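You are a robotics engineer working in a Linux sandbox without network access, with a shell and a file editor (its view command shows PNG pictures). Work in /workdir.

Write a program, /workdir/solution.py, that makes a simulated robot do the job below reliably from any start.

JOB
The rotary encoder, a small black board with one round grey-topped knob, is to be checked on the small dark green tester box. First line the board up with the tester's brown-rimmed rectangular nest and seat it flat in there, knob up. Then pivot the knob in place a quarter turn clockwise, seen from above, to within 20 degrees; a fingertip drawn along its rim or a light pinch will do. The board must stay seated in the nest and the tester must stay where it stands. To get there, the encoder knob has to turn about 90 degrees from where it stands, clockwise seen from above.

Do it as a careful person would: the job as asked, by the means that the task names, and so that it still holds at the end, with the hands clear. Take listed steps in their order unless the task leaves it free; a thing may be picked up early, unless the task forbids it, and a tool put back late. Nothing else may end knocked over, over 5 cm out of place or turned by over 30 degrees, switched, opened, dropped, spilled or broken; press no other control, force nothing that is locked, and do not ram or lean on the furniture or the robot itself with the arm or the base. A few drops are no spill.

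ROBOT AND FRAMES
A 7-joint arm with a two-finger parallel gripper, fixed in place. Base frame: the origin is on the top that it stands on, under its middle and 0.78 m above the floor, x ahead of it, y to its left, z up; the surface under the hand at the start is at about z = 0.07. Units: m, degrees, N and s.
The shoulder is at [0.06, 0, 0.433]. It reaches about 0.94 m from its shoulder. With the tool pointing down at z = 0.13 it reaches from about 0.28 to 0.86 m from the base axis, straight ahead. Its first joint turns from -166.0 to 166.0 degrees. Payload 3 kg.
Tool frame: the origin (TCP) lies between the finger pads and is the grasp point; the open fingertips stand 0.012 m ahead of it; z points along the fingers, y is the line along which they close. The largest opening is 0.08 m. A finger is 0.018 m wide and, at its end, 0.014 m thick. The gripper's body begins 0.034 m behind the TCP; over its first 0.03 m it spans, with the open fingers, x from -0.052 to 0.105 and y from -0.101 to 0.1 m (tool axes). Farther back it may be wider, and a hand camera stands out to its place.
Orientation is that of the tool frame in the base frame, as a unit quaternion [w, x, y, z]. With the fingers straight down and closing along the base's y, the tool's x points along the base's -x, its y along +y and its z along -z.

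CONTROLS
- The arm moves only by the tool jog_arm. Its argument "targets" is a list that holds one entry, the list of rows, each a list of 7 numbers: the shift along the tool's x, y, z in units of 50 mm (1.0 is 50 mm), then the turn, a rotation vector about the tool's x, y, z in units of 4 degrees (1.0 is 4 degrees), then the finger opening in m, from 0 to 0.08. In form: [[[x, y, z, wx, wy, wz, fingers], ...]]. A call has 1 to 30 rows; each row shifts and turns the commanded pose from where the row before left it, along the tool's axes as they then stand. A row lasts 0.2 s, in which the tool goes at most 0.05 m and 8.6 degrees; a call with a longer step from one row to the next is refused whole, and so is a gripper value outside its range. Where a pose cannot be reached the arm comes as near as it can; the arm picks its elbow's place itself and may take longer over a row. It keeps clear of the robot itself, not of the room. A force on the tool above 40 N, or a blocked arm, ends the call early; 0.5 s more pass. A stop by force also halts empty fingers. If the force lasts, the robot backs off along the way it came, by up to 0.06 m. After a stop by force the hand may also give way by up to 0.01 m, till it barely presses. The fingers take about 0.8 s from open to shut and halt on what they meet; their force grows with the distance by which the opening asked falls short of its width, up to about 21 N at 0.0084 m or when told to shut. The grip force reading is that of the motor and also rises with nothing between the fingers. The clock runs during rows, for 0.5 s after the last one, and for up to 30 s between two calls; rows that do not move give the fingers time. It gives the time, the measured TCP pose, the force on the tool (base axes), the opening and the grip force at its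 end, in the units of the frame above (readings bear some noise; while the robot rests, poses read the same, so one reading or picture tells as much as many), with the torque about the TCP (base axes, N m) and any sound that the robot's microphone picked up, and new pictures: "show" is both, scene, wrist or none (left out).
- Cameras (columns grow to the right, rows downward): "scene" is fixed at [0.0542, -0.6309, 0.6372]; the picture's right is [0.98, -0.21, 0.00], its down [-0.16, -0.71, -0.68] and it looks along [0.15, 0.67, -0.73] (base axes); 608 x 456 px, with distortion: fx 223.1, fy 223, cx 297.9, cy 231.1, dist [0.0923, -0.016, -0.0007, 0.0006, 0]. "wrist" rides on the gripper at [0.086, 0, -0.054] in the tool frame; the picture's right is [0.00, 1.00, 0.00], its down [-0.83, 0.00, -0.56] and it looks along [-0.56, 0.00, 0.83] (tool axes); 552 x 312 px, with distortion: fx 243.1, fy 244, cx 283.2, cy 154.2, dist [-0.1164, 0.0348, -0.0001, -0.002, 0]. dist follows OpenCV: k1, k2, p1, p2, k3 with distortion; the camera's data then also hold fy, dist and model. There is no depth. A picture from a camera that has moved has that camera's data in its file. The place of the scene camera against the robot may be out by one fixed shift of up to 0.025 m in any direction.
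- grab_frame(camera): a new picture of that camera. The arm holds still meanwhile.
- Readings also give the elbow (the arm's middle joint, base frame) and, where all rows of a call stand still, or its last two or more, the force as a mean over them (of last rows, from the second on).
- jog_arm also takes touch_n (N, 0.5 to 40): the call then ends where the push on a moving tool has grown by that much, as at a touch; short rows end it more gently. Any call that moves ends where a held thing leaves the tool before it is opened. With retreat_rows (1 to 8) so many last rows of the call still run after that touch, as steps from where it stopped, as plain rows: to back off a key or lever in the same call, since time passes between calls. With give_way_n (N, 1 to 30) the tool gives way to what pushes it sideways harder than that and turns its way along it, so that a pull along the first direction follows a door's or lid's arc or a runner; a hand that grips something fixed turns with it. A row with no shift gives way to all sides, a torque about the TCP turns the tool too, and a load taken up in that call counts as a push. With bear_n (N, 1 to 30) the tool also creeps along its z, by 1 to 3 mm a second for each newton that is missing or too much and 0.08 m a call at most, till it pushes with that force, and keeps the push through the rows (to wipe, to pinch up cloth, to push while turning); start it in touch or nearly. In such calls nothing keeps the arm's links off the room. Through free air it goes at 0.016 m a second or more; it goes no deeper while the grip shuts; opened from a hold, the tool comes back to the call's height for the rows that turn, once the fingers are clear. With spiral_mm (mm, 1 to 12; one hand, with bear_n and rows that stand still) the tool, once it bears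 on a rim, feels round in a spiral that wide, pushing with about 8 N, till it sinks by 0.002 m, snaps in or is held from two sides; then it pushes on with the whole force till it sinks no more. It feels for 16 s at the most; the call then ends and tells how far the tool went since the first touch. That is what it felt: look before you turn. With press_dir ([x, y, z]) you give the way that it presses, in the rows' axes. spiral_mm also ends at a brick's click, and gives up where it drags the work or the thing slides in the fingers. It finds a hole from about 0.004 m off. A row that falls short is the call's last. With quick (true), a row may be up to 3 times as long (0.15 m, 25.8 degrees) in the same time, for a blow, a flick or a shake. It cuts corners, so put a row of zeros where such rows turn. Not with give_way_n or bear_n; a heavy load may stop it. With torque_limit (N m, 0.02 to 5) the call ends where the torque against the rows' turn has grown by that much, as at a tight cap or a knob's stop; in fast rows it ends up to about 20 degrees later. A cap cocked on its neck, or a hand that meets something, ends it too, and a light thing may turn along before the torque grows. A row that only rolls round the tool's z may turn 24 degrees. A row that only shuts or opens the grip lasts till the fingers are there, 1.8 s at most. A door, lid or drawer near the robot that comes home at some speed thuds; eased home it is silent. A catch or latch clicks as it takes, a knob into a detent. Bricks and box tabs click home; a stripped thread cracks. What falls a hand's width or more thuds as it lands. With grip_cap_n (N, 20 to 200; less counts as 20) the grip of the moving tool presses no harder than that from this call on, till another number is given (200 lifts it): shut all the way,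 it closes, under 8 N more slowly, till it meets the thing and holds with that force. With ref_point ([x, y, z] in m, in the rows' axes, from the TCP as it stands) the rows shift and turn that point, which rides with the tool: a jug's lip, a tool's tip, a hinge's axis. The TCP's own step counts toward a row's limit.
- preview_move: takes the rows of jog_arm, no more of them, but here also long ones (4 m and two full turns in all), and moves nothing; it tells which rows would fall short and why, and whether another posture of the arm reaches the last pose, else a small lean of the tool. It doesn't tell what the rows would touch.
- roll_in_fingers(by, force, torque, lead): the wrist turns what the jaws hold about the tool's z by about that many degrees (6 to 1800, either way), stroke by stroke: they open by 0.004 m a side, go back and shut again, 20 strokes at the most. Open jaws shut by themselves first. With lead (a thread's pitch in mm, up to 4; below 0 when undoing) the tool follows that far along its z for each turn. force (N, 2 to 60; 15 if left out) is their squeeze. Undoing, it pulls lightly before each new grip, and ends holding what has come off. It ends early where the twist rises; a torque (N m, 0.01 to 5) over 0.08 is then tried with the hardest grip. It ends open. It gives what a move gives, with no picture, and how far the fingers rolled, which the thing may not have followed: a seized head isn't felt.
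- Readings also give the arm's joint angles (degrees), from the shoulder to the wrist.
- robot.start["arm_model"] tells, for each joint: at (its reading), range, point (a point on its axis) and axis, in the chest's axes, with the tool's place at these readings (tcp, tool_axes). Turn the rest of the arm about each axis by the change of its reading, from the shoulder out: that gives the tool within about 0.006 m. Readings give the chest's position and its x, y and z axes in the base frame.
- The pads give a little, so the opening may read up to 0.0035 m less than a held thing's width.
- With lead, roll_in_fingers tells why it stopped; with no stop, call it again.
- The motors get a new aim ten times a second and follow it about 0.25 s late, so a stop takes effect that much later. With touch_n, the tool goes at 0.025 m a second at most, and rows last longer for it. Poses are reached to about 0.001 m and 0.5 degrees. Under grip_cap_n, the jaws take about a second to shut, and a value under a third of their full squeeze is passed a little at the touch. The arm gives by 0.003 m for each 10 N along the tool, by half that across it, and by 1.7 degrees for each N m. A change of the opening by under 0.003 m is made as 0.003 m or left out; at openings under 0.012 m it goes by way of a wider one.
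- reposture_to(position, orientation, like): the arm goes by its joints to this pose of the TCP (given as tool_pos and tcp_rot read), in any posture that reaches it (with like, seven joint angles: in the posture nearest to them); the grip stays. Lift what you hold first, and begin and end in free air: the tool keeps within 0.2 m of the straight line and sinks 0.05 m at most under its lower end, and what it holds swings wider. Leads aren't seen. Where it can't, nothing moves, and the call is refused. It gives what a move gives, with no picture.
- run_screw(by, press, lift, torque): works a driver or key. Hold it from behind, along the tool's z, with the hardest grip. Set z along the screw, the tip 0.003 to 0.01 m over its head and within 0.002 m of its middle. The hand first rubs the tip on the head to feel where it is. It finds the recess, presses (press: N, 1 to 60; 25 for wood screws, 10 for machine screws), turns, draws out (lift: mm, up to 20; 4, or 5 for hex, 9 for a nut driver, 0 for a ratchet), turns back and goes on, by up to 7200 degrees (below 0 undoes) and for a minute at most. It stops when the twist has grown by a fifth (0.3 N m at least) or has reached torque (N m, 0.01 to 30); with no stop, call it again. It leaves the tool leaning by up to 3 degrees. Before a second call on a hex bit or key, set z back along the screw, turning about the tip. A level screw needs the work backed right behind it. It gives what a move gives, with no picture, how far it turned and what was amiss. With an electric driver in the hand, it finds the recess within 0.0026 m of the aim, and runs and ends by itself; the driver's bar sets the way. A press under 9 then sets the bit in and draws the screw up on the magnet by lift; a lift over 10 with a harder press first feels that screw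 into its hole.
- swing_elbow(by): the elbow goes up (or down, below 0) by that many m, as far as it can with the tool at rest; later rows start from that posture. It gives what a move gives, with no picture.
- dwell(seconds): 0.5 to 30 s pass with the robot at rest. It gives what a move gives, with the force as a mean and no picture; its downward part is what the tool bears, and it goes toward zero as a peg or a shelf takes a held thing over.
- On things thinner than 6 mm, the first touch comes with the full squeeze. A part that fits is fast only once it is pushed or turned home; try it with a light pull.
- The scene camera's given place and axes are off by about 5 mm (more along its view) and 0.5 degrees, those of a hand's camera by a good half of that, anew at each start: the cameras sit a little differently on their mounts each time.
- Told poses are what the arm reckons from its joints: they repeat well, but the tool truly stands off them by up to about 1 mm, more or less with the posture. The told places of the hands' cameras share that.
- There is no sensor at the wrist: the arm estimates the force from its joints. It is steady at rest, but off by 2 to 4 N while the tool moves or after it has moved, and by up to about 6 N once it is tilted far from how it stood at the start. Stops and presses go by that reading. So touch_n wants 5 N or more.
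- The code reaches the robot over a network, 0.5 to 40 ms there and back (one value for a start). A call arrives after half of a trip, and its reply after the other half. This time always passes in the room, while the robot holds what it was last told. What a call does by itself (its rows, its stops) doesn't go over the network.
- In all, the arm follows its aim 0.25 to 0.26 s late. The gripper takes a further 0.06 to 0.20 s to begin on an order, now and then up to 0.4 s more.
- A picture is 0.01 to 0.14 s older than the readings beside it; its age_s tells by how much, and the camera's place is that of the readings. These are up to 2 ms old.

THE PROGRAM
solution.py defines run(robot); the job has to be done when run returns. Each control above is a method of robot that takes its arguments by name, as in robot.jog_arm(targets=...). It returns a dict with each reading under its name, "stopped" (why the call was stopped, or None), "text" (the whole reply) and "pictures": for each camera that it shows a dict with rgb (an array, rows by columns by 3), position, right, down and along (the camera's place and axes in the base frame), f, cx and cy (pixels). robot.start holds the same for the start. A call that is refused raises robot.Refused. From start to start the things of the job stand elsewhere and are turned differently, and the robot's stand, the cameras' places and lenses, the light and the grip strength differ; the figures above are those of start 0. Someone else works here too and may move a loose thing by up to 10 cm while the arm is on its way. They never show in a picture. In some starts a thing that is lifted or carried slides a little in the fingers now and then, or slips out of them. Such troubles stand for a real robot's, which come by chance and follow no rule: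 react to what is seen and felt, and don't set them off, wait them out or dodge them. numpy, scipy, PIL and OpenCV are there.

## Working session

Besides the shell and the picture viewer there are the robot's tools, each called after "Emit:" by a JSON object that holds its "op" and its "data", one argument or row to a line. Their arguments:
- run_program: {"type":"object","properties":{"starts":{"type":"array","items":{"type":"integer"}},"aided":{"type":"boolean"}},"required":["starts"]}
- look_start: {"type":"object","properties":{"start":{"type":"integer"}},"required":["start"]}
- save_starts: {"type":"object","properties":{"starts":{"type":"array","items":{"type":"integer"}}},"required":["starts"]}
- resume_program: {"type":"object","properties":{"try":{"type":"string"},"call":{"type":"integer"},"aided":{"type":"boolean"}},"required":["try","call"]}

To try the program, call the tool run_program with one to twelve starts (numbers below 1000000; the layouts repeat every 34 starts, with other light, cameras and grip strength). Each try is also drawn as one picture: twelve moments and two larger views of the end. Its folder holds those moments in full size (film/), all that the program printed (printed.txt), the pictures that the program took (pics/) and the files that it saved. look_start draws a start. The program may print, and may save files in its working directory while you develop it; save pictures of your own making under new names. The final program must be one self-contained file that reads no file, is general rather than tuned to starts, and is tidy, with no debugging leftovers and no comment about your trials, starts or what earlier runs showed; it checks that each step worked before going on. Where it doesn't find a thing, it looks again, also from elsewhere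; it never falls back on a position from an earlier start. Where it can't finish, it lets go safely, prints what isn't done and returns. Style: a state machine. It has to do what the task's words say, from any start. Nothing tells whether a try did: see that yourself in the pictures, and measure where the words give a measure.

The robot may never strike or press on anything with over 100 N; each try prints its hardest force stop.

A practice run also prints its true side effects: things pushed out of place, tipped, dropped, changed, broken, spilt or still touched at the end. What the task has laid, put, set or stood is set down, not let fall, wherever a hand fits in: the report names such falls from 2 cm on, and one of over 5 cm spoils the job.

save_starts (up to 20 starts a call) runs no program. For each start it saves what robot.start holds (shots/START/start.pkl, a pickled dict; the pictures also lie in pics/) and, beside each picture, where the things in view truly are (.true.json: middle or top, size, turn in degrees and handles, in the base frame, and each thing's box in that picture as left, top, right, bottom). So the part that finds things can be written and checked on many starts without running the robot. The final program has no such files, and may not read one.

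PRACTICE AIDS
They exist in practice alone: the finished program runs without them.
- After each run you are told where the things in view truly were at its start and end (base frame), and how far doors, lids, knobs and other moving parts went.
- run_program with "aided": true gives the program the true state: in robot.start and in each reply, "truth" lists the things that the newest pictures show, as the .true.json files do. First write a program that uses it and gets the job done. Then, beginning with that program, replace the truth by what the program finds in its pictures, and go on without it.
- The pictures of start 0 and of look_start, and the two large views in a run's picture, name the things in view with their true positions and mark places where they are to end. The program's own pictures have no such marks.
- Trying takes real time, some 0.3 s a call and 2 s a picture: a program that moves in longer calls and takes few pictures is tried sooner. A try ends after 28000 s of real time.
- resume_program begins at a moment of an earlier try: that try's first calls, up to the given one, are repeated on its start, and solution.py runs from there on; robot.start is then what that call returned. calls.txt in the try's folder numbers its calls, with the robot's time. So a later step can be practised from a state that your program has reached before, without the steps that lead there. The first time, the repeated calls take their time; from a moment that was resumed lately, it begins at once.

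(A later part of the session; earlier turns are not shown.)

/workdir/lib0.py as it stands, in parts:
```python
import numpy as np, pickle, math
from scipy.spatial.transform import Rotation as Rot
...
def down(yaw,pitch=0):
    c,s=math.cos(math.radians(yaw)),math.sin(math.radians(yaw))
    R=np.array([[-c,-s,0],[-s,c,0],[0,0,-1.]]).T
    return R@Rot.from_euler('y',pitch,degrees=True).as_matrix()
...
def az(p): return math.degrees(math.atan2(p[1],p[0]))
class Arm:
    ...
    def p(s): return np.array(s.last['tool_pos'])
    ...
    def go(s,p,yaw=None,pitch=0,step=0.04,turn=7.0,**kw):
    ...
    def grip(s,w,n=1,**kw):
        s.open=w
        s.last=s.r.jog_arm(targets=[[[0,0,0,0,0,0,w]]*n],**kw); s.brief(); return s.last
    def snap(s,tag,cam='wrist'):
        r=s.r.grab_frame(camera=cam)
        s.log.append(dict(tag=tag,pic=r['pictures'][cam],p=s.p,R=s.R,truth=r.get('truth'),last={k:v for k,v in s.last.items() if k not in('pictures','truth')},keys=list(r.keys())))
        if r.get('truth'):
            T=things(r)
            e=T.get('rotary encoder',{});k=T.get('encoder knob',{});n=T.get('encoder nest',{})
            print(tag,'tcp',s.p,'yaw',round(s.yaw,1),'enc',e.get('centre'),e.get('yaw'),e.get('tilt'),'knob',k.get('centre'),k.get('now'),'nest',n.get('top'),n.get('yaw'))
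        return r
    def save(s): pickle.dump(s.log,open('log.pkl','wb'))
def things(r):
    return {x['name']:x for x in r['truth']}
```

View /workdir/view/log.png

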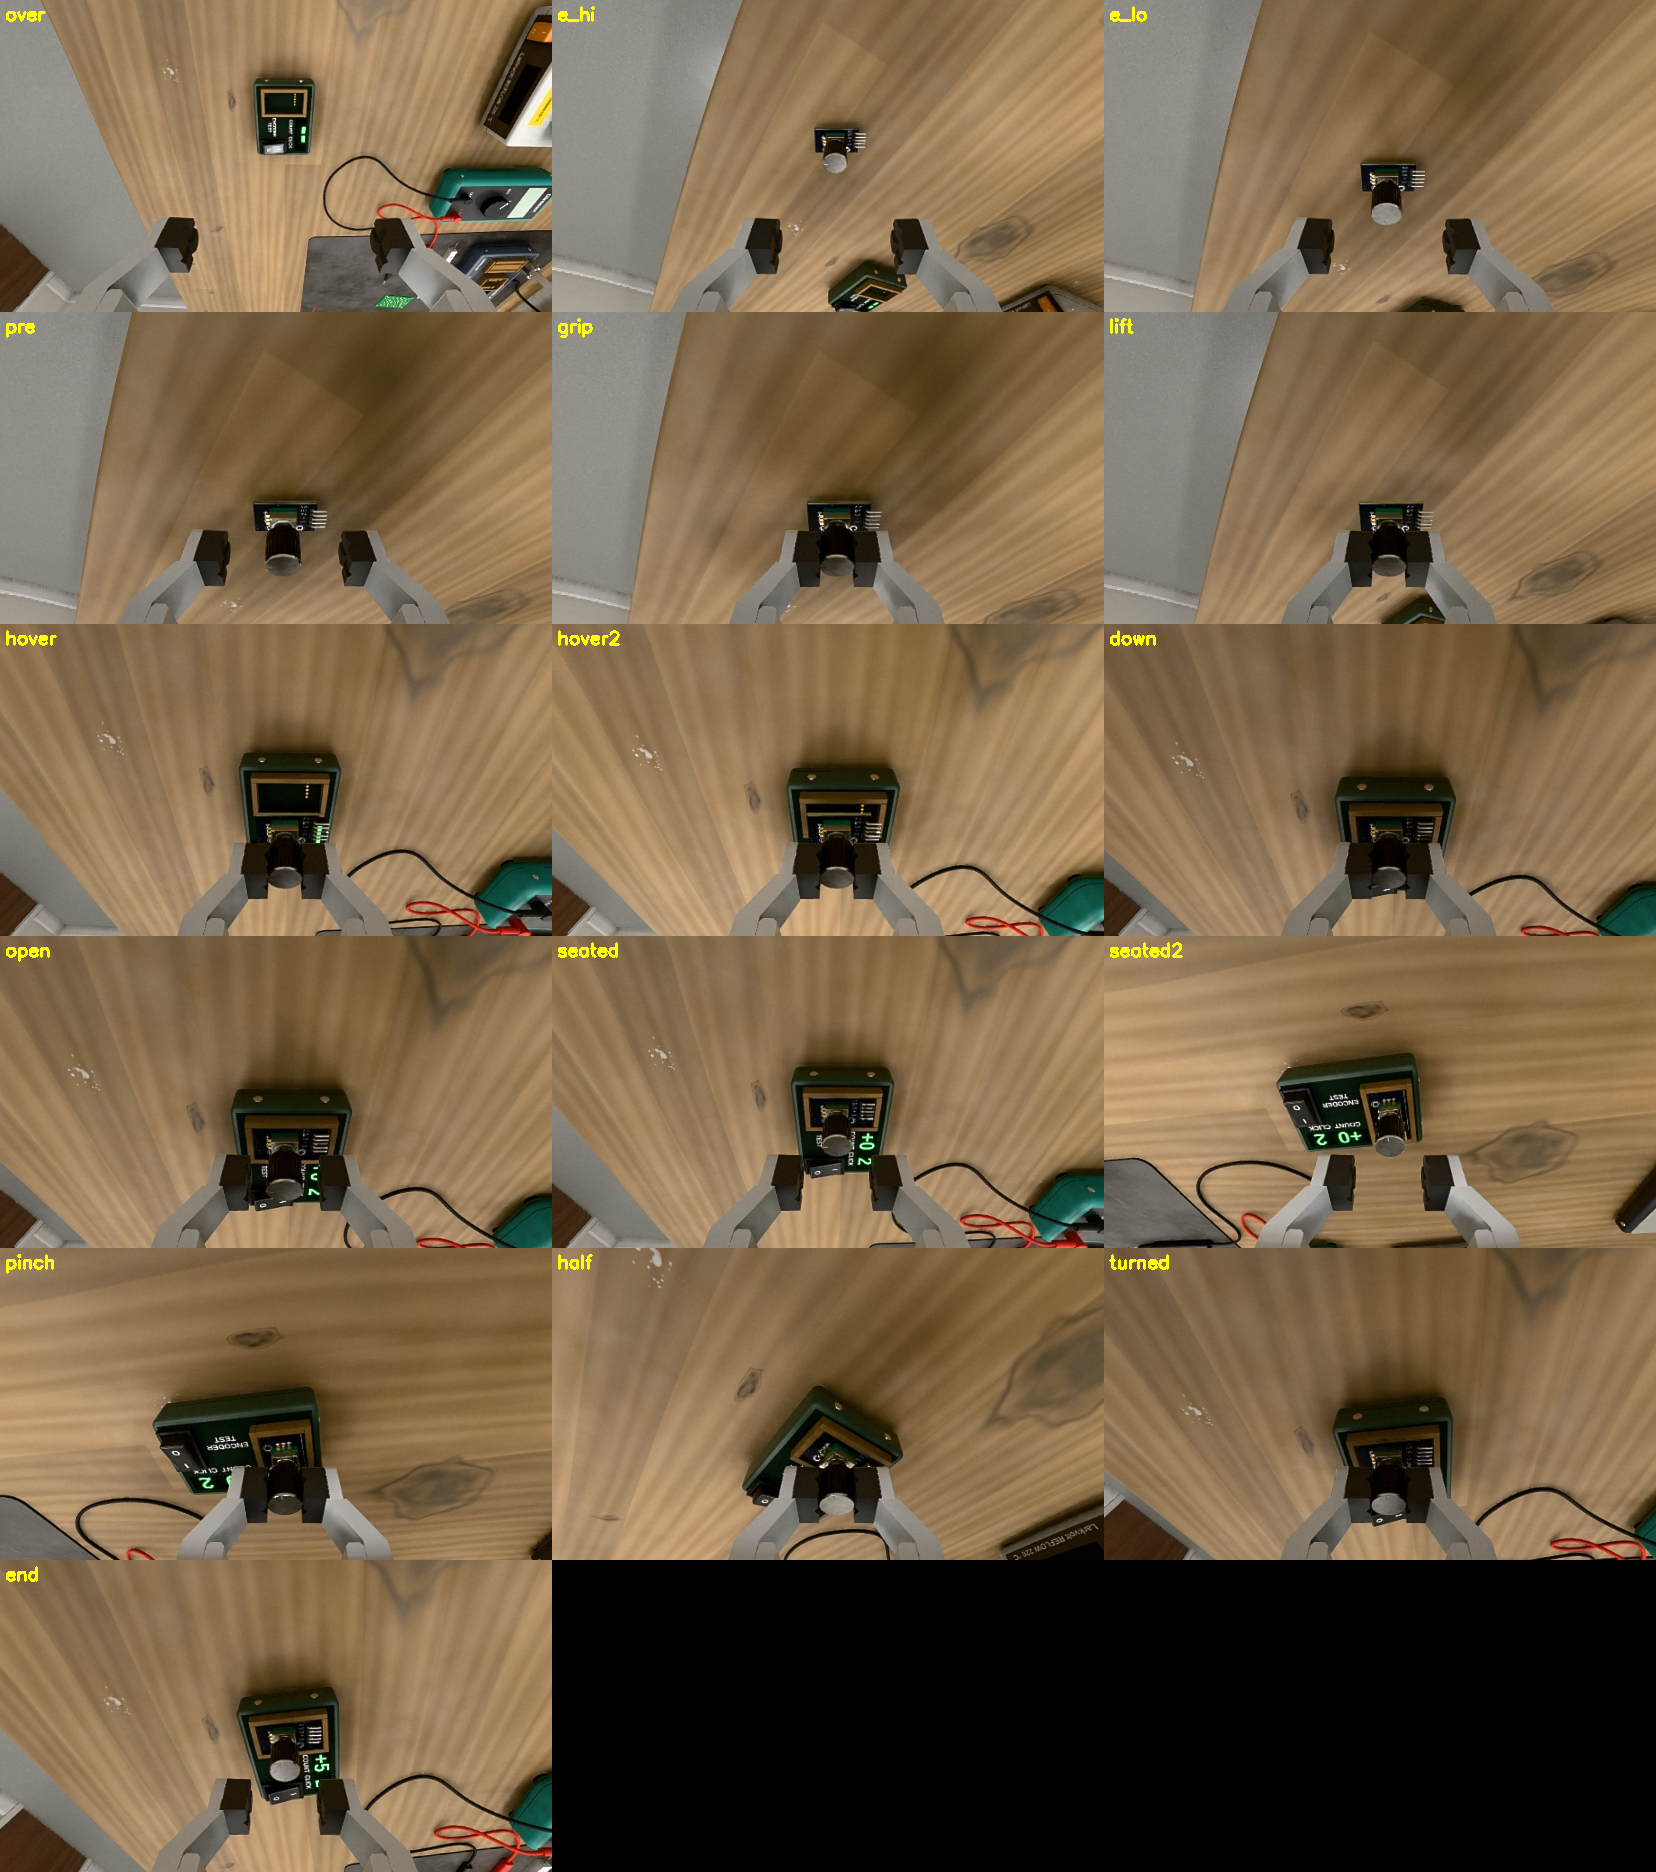

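```bash
cd /workdir; cat > rect.py <<'E'
import pickle,sys,cv2,numpy as np,math
def proj(p,P):
    R=np.array([p['right'],p['down'],p['along']]); Q=(P-np.array(p['position']))@R.T
    x,y=Q[...,0]/Q[...,2],Q[...,1]/Q[...,2]; k1,k2,p1,p2,k3=p['dist']; r=x*x+y*y
    g=1+r*(k1+r*(k2+r*k3))
    return np.stack([p['f']*(x*g+2*p1*x*y+p2*(r+2*x*x))+p['cx'],p['fy']*(y*g+p1*(r+2*y*y)+2*p2*x*y)+p['cy']],-1)
def rect(p,o,yaw,xr,yr,z,ppm,grid=5):
    xs=np.arange(xr[0],xr[1],1/ppm); ys=np.arange(yr[1],yr[0],-1/ppm)
    X,Y=np.meshgrid(xs,ys); c,s=math.cos(math.radians(yaw)),math.sin(math.radians(yaw))
    P=np.stack([o[0]+(c*X-s*Y)/1e3,o[1]+(s*X+c*Y)/1e3,X*0+z],-1)
    uv=proj(p,P).astype(np.float32)
    im=cv2.remap(p['rgb'][:,:,::-1].copy(),uv[...,0],uv[...,1],cv2.INTER_CUBIC)
    im=(255*(im/255.)**0.65).astype(np.uint8)
    if grid:
      for g in range(-100,100,grid):
        for h in range(-100,100,grid):
            cv2.circle(im,(int((g-xr[0])*ppm),int((yr[1]-h)*ppm)),2 if g==0 or h==0 else 1,(0,0,255),-1)
    return im
if __name__=='__main__':
    L=pickle.load(open('runs/003_start0/log.pkl','rb'))
    a=[rect(L[i]['pic'],(0.349,-0.462),-45,(-25,70),(-35,35),z,8) for z in (0.09,0.095) for i in (5,6,7,8)]
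    cv2.imwrite('view/z.png',np.vstack([np.hstack([a[i],a[i+4]]) for i in range(4)]))
E
python3 rect.py
```

```text
(no output)
```

View /workdir/view/z.png

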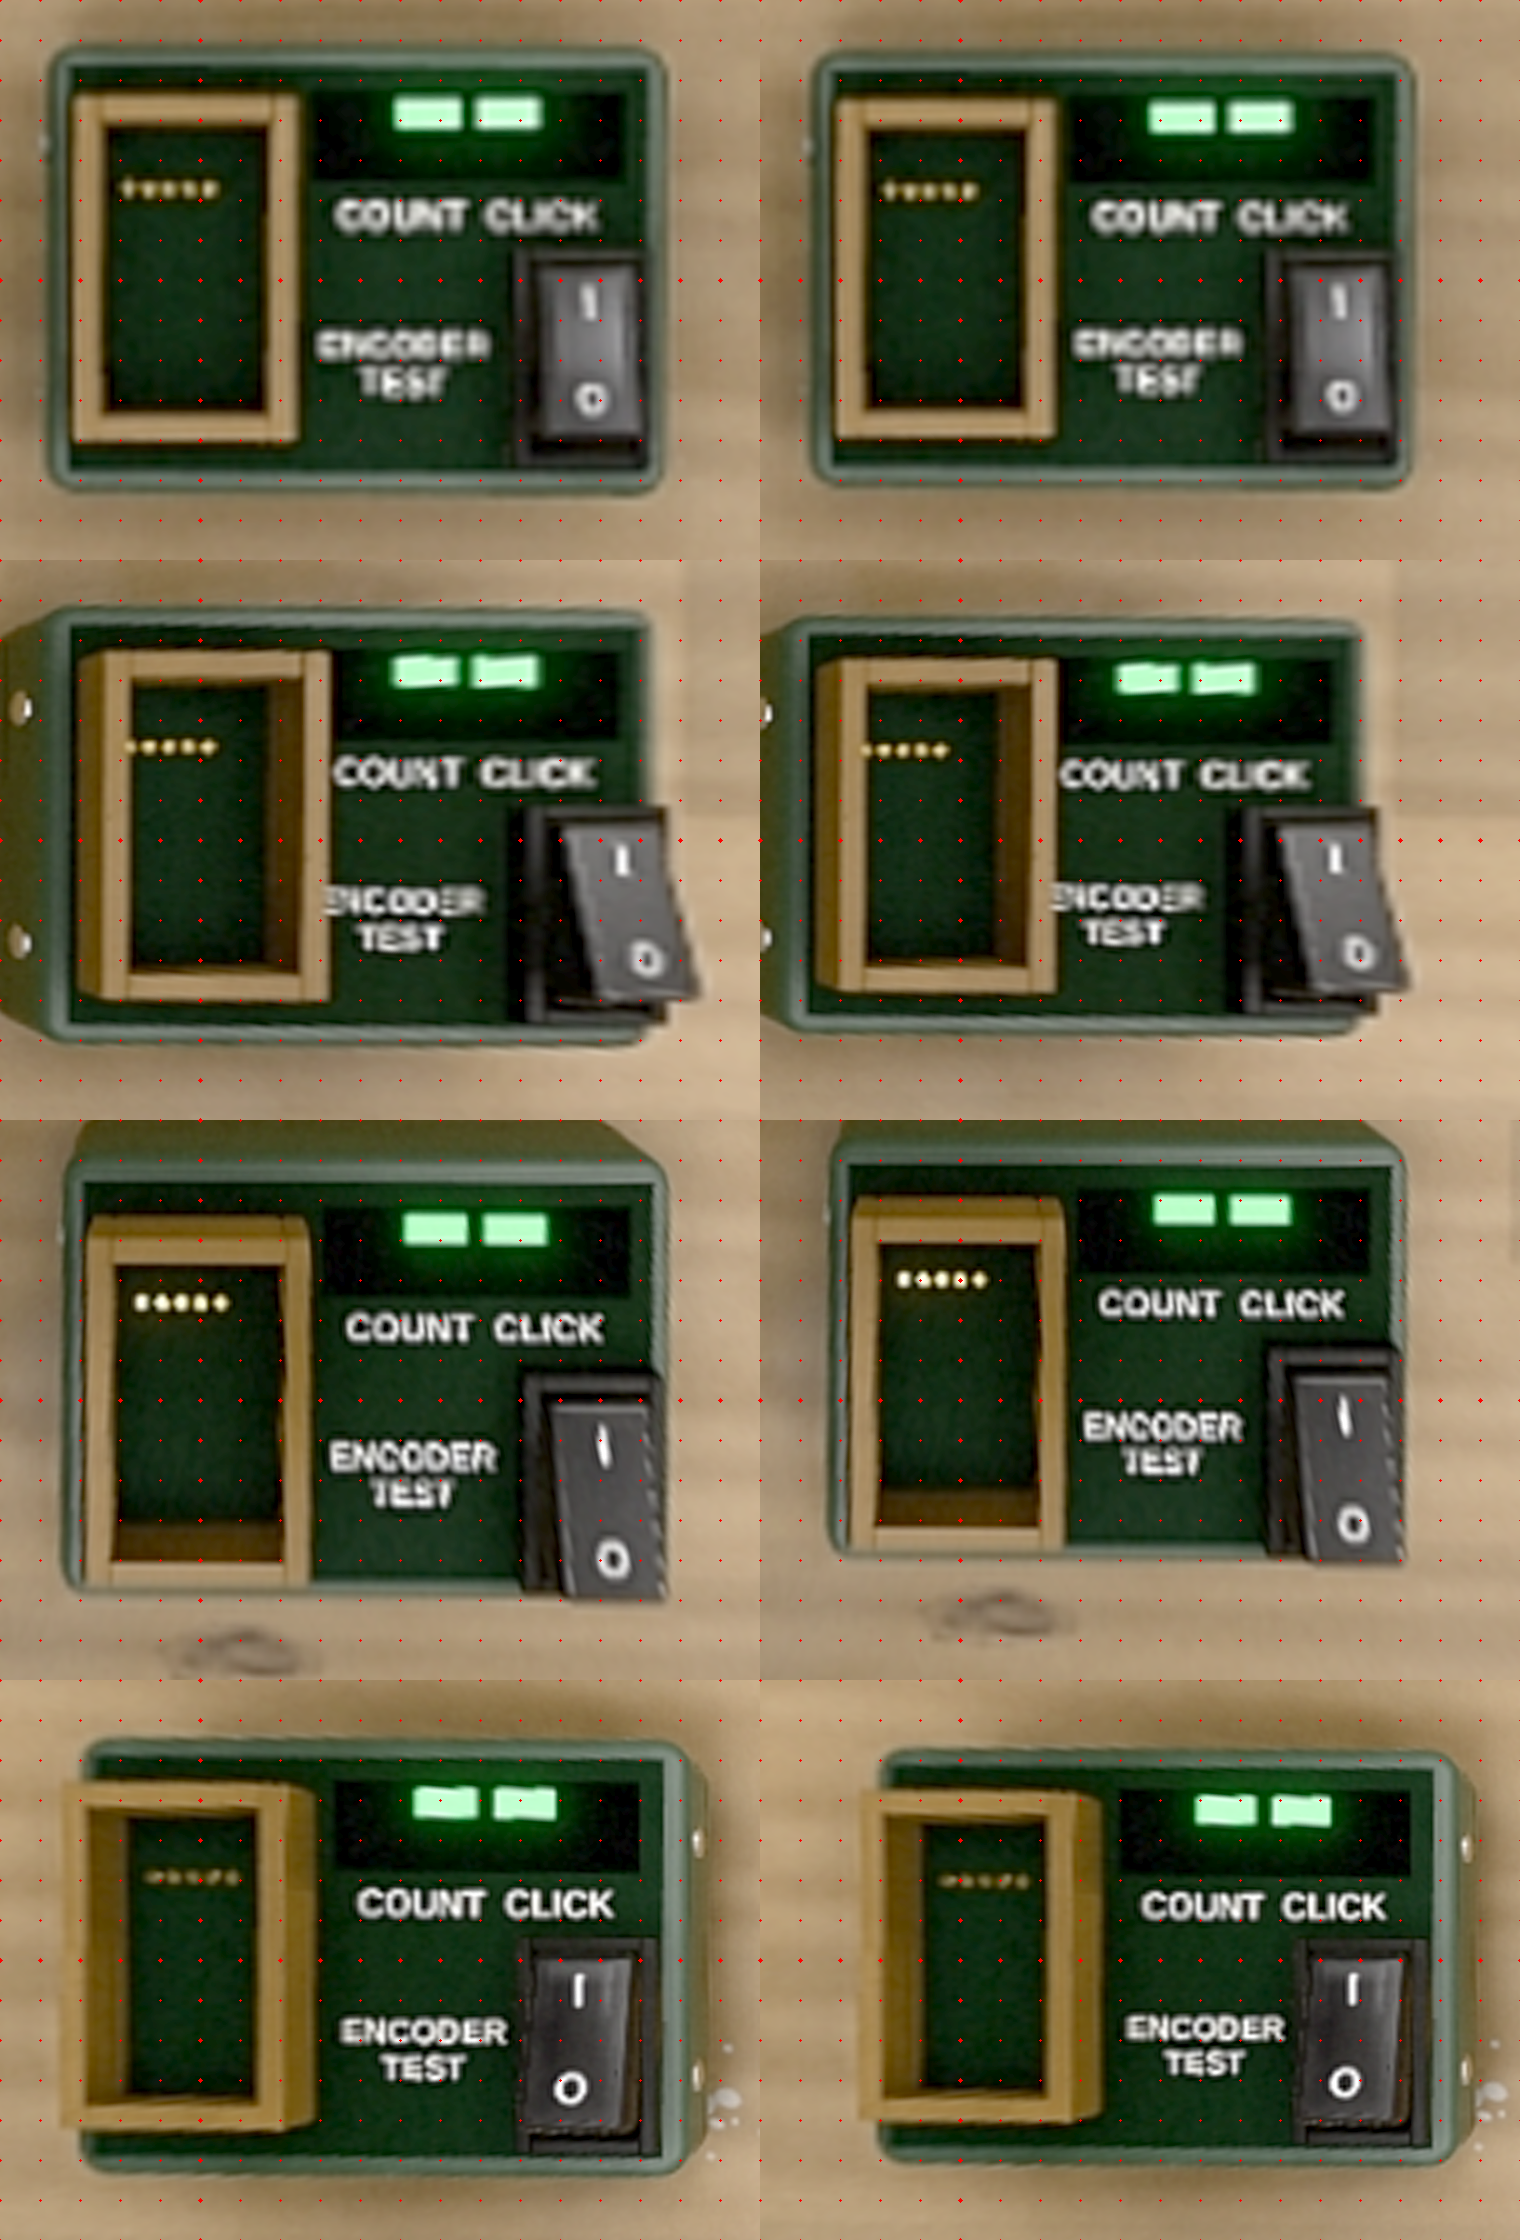

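```bash
cd /workdir; python3 - <<'E'
s=open('lib0.py').read()
s=s.replace("import numpy as np, pickle, math","import numpy as np, pickle, math, builtins\n_f=open('dbg.txt','w')\ndef print(*a): builtins.print(*a,file=_f,flush=True)")
open('lib0.py','w').write(s)
E
cat lib0.py > solution.py; cat >> solution.py <<'E'
def run(robot):
    a=Arm(robot)
    try: job(robot,a)
    finally: a.save()
def job(robot,a):
    T=things(robot.start)
    def camview(tag,target,yaw,pitch,dist):
        R=down(yaw,pitch)
        al=R@np.array([-0.5628,0,0.8266])
        p=target-al*dist-R@np.array([0.086,0,-0.054])
        a.go(p,yaw,pitch); T.update(things(a.snap(tag)))
    def K(): return np.array(T['encoder knob']['centre'])
    n=np.array(T['encoder nest']['top']); ny=T['encoder nest']['yaw']
    a.go([n[0],n[1],0.25],ny); T.update(things(a.snap('over')))
    for d in (-60,-15,30,75,120,165):
        camview('T',n+[0,0,0.005],az(n)+d,0,0.125)
    camview('T',n,az(n)+10,25,0.15)
    a.go([n[0],n[1],0.2],az(n)); T.update(things(a.snap('T')))
    k=K(); a.go([k[0],k[1],0.2],az(k)); T.update(things(a.snap('Ehi')))
    for d in (-60,-15,30,75,120,165):
        k=K(); a.go([k[0],k[1],0.118],az(k)+d); T.update(things(a.snap('E')))
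    k=K(); camview('E',k,az(k)+10,30,0.125)
    a.go([k[0],k[1],0.2],az(k)+10); T.update(things(a.snap('Ehi')))
    for it in range(4):
        e=np.array(T['rotary encoder']['centre']); ey=T['rotary encoder']['yaw']
        best=None
        for rel in (0,180,90,-90):
            for k1 in (-360,0,360):
                for k2 in (-360,0,360):
                    y1=ey+rel+k1; y2=ny+rel+k2
                    c=max(abs(y1-az(e)-45),abs(y2-az(n)-45))+(0 if rel in(0,180) else 40)
                    if best is None or c<best[0]: best=(c,rel,y1,y2)
        _,rel,y1,y2=best; print(best)
        k=K(); a.open=0.05
        a.go([k[0],k[1],0.16],y1); T.update(things(a.snap('e_hi')))
        if np.linalg.norm(K()-k)>0.0015: robot.dwell(seconds=1); T.update(things(a.snap('e_hi'))); continue
        a.go([k[0],k[1],0.12],y1); T.update(things(a.snap('e_lo')))
        if np.linalg.norm(K()-k)>0.0015: a.go(a.cp+[0,0,0.04]); T.update(things(a.snap('e_hi'))); continue
        a.go([k[0],k[1],0.099],y1,step=0.01); T.update(things(a.snap('pre')))
        if np.linalg.norm(K()-k)>0.0015: a.go(a.cp+[0,0,0.06]); T.update(things(a.snap('e_hi'))); continue
        break
    a.grip(0.0); a.snap('grip'); zg=a.p[2]
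    a.go([k[0],k[1],0.135],step=0.01); a.snap('lift')
    n=np.array(T['encoder nest']['top'])
    c,s=math.cos(math.radians(ny)),math.sin(math.radians(ny))
    off=np.array([[c,-s],[s,c]])@np.array([-0.0003,-0.003])
    t=n[:2]+off
    a.go([t[0],t[1],0.145],y2,step=0.02); T.update(things(a.snap('hover')))
    if a.last['gripper_width']<0.005:
        a.grip(0.08); a.go([a.cp[0],a.cp[1],0.25]); a.snap('lost'); a.snap('lost','scene'); return
    n=np.array(T['encoder nest']['top']); t=n[:2]+off
    a.go([t[0],t[1],0.128],step=0.01); a.snap('hover2')
    print('fine')
    for ax in range(3):
        for sg in (1,1,1,1,-1,-1,-1,-1):
            d=np.zeros(3); d[ax]=0.0003*sg
            a.go(a.cp+d); print('   cmd',a.cp.round(5),'p',a.p)
    a.go([t[0],t[1],zg+0.0205],step=0.002,touch_n=5); a.snap('down')
    a.grip(0.03); a.snap('open')
    a.go(a.cp+[0,0,0.025],step=0.01); T.update(things(a.snap('seated')))
    k=K()
    y3=az(k)+140
    a.go(a.cp,y3); a.snap('seated2')
    a.go([k[0],k[1],0.119],step=0.01)
    a.grip(0.012); a.snap('pinch')
    for i in range(9):
        a.go(a.cp,a.yaw-(21 if i==0 else 18),turn=4);a.grip(0.06);a.snap('cnt%d'%(i+1));a.grip(0.012)
    a.grip(0.06)
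    a.go(a.cp+[0,0,0.025],step=0.01); a.snap('end')
    a.go(a.cp+[0,0,0.1])
E
```

```text
(no output)
```

Emit:
{"op": "run_program", "data": {
  "starts": [1,5,9],
  "aided": true
}}

```text
start 1: the program ran to its end; ended at 122 s after 125 calls; force stops 0; side effects: none; picture: runs/006_start1/film.png
truly, at the start (base frame, m): rotary encoder middle [0.232, -0.49, 0.077], turned -11.0 degrees; encoder nest top [0.345, -0.529, 0.09], turned -45.0 degrees; encoder knob middle [0.231, -0.493, 0.093], turned to 0.0 degrees (shut 0.0, open 360.0); positioning module middle [0.576, -0.082, 0.36], turned -44.0 degrees; charger board middle [0.522, -0.027, 0.358], turned -50.0 degrees; positioning module middle [0.611, -0.117, 0.36], turned -44.0 degrees; capacitor middle [0.472, 0.009, 0.437], turned -44.0 degrees; charger board middle [0.486, 0.008, 0.358], turned -49.0 degrees; display module middle [0.578, -0.077, 0.293], turned -46.0 degrees; positioning drawer middle [0.614, -0.079, 0.37], slid to 0.0 (shut 0.0, open 0.115); controller board middle [0.527, -0.017, 0.297], turned -52.0 degrees; blank boards drawer middle [0.614, -0.079, 0.435], slid to -0.0 (shut 0.0, open 0.115); chargers drawer middle [0.524, 0.011, 0.37], slid to 0.0 (shut 0.0, open 0.115); capacitors drawer middle [0.524, 0.011, 0.435], slid to 0.0 (shut 0.0, open 0.115); display module middle [0.616, -0.115, 0.293], turned -42.0 degrees; controller board middle [0.49, 0.012, 0.297], turned -49.0 degrees
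truly, at the end (base frame, m): rotary encoder middle [0.346, -0.529, 0.097], turned -46.0 degrees; encoder nest top [0.345, -0.529, 0.09], turned -45.0 degrees; encoder knob middle [0.344, -0.532, 0.113], turned to 163.0 degrees (shut 0.0, open 360.0); encoder tester switch middle [0.373, -0.572, 0.094], turned to 12.0 degrees (shut -12.0, open 12.0); encoder tester middle [0.361, -0.545, 0.083], turned -45.0 degrees; probe lead middle [0.543, -0.554, 0.077]; hot plate switch middle [0.456, -0.326, 0.097], turned to -12.0 degrees (shut -12.0, open 12.0); probe lead middle [0.611, -0.527, 0.08]; tare button middle [0.242, -0.272, 0.089], slid to -0.0 (shut 0.0, open 0.002); reflow hot plate middle [0.54, -0.302, 0.104], turned -45.0 degrees; multimeter middle [0.634, -0.427, 0.093], turned -45.0 degrees; parts scale middle [0.251, -0.223, 0.08], turned -45.0 degrees; test probe middle [0.707, -0.615, 0.077], turned -45.0 degrees
truly, parts that move: encoder knob turns from 0 (shut) to 360 (open) degrees: 0 at the start, 0 to 163 on the way, 163 at the end; positioning drawer slides from 0 (shut) to 115 (open) mm: 0 at the start, 0 to 0 on the way, 0 at the end; blank boards drawer slides from 0 (shut) to 115 (open) mm: -0 at the start, -0 to -0 on the way, -0 at the end; chargers drawer slides from 0 (shut) to 115 (open) mm: 0 at the start, 0 to 0 on the way, 0 at the end; capacitors drawer slides from 0 (shut) to 115 (open) mm: 0 at the start, 0 to 0 on the way, 0 at the end; encoder tester switch turns from -12 (shut) to 12 (open) degrees: 12 at the start, 12 to 12 on the way, 12 at the end; hot plate switch turns from -12 (shut) to 12 (open) degrees: -12 at the start, -12 to -12 on the way, -12 at the end; tare button slides from 0 (shut) to 2 (open) mm: -0 at the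 start, -0 to -0 on the way, -0 at the end

start 5: the program ran to its end; ended at 121 s after 125 calls; force stops 0; side effects: none; picture: runs/006_start5/film.png
truly, at the start (base frame, m): rotary encoder middle [0.143, -0.506, 0.077], turned 54.0 degrees; encoder nest top [0.331, -0.515, 0.09], turned -45.0 degrees; encoder knob middle [0.145, -0.508, 0.093], turned to 0.0 degrees (shut 0.0, open 360.0); tare button middle [0.228, -0.257, 0.089], slid to -0.0 (shut 0.0, open 0.002); parts scale middle [0.237, -0.209, 0.08], turned -45.0 degrees; encoder tester middle [0.347, -0.53, 0.083], turned -45.0 degrees; hot plate switch middle [0.456, -0.326, 0.097], turned to -12.0 degrees (shut -12.0, open 12.0); encoder tester switch middle [0.359, -0.557, 0.094], turned to 12.0 degrees (shut -12.0, open 12.0); reflow hot plate middle [0.54, -0.302, 0.104], turned -45.0 degrees; charger board middle [0.522, -0.027, 0.358], turned -50.0 degrees
truly, at the end (base frame, m): rotary encoder middle [0.404, -0.488, 0.077], turned 129.0 degrees; encoder nest top [0.337, -0.518, 0.09], turned -43.0 degrees; encoder knob middle [0.406, -0.486, 0.093], turned to 33.6 degrees (shut 0.0, open 360.0); encoder tester switch middle [0.366, -0.56, 0.094], turned to 12.0 degrees (shut -12.0, open 12.0); encoder tester middle [0.353, -0.533, 0.083], turned -43.0 degrees; probe lead middle [0.543, -0.554, 0.077]; probe lead middle [0.612, -0.527, 0.08]; meter dial middle [0.629, -0.431, 0.11], turned to -60.0 degrees (shut -60.0, open 60.0); reflow hot plate middle [0.54, -0.302, 0.104], turned -45.0 degrees; multimeter middle [0.634, -0.427, 0.093], turned -45.0 degrees; test probe middle [0.707, -0.615, 0.077], turned -45.0 degrees; test probe middle [0.743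, -0.58, 0.077], turned -45.0 degrees; power resistor middle [0.758, -0.529, 0.077], turned -45.0 degrees; grey fan switch middle [0.579, -0.181, 0.088], turned to -12.0 degrees (shut -12.0, open 12.0)
truly, parts that move: encoder knob turns from 0 (shut) to 360 (open) degrees: 0 at the start, -0.7 to 33.6 on the way, 33.6 at the end; tare button slides from 0 (shut) to 2 (open) mm: -0 at the start, -0 to -0 on the way, -0 at the end; hot plate switch turns from -12 (shut) to 12 (open) degrees: -12 at the start, -12 to -12 on the way, -12 at the end; encoder tester switch turns from -12 (shut) to 12 (open) degrees: 12 at the start, 12 to 12 on the way, 12 at the end; meter dial turns from -60 (shut) to 60 (open) degrees: -60 at the start, -60 to -60 on the way, -60 at the end; grey fan switch turns from -12 (shut) to 12 (open) degrees: -12 at the start, -12 to -12 on the way, -12 at the end

start 9: the program ran to its end; ended at 122 s after 125 calls; force stops 0; side effects: none; picture: runs/006_start9/film.png
truly, at the start (base frame, m): rotary encoder middle [0.223, -0.611, 0.077], turned 27.0 degrees; encoder nest top [0.354, -0.538, 0.09], turned -45.0 degrees; encoder knob middle [0.224, -0.614, 0.093], turned to 0.0 degrees (shut 0.0, open 360.0)
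truly, at the end (base frame, m): rotary encoder middle [0.353, -0.538, 0.097], turned -45.0 degrees; encoder nest top [0.354, -0.538, 0.09], turned -44.0 degrees; encoder knob middle [0.351, -0.54, 0.113], turned to 165.5 degrees (shut 0.0, open 360.0); encoder tester switch middle [0.382, -0.581, 0.094], turned to 12.0 degrees (shut -12.0, open 12.0); encoder tester middle [0.37, -0.554, 0.083], turned -44.0 degrees; probe lead middle [0.543, -0.554, 0.077]; probe lead middle [0.612, -0.527, 0.08]; tare button middle [0.251, -0.281, 0.089], slid to -0.0 (shut 0.0, open 0.002); multimeter middle [0.634, -0.427, 0.093], turned -45.0 degrees; parts scale middle [0.26, -0.232, 0.08], turned -45.0 degrees; test probe middle [0.707, -0.615, 0.077], turned -45.0 degrees
truly, parts that move: encoder knob turns from 0 (shut) to 360 (open) degrees: 0 at the start, -0.6 to 165.5 on the way, 165.5 at the end; encoder tester switch turns from -12 (shut) to 12 (open) degrees: 12 at the start, 12 to 12 on the way, 12 at the end; hot plate switch turns from -12 (shut) to 12 (open) degrees: -12 at the start, -12 to -12 on the way, -12 at the end; tare button slides from 0 (shut) to 2 (open) mm: -0 at the start, -0 to -0 on the way, -0 at the end; meter dial turns from -60 (shut) to 60 (open) degrees: -60 at the start, -60 to -60 on the way, -60 at the end
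```

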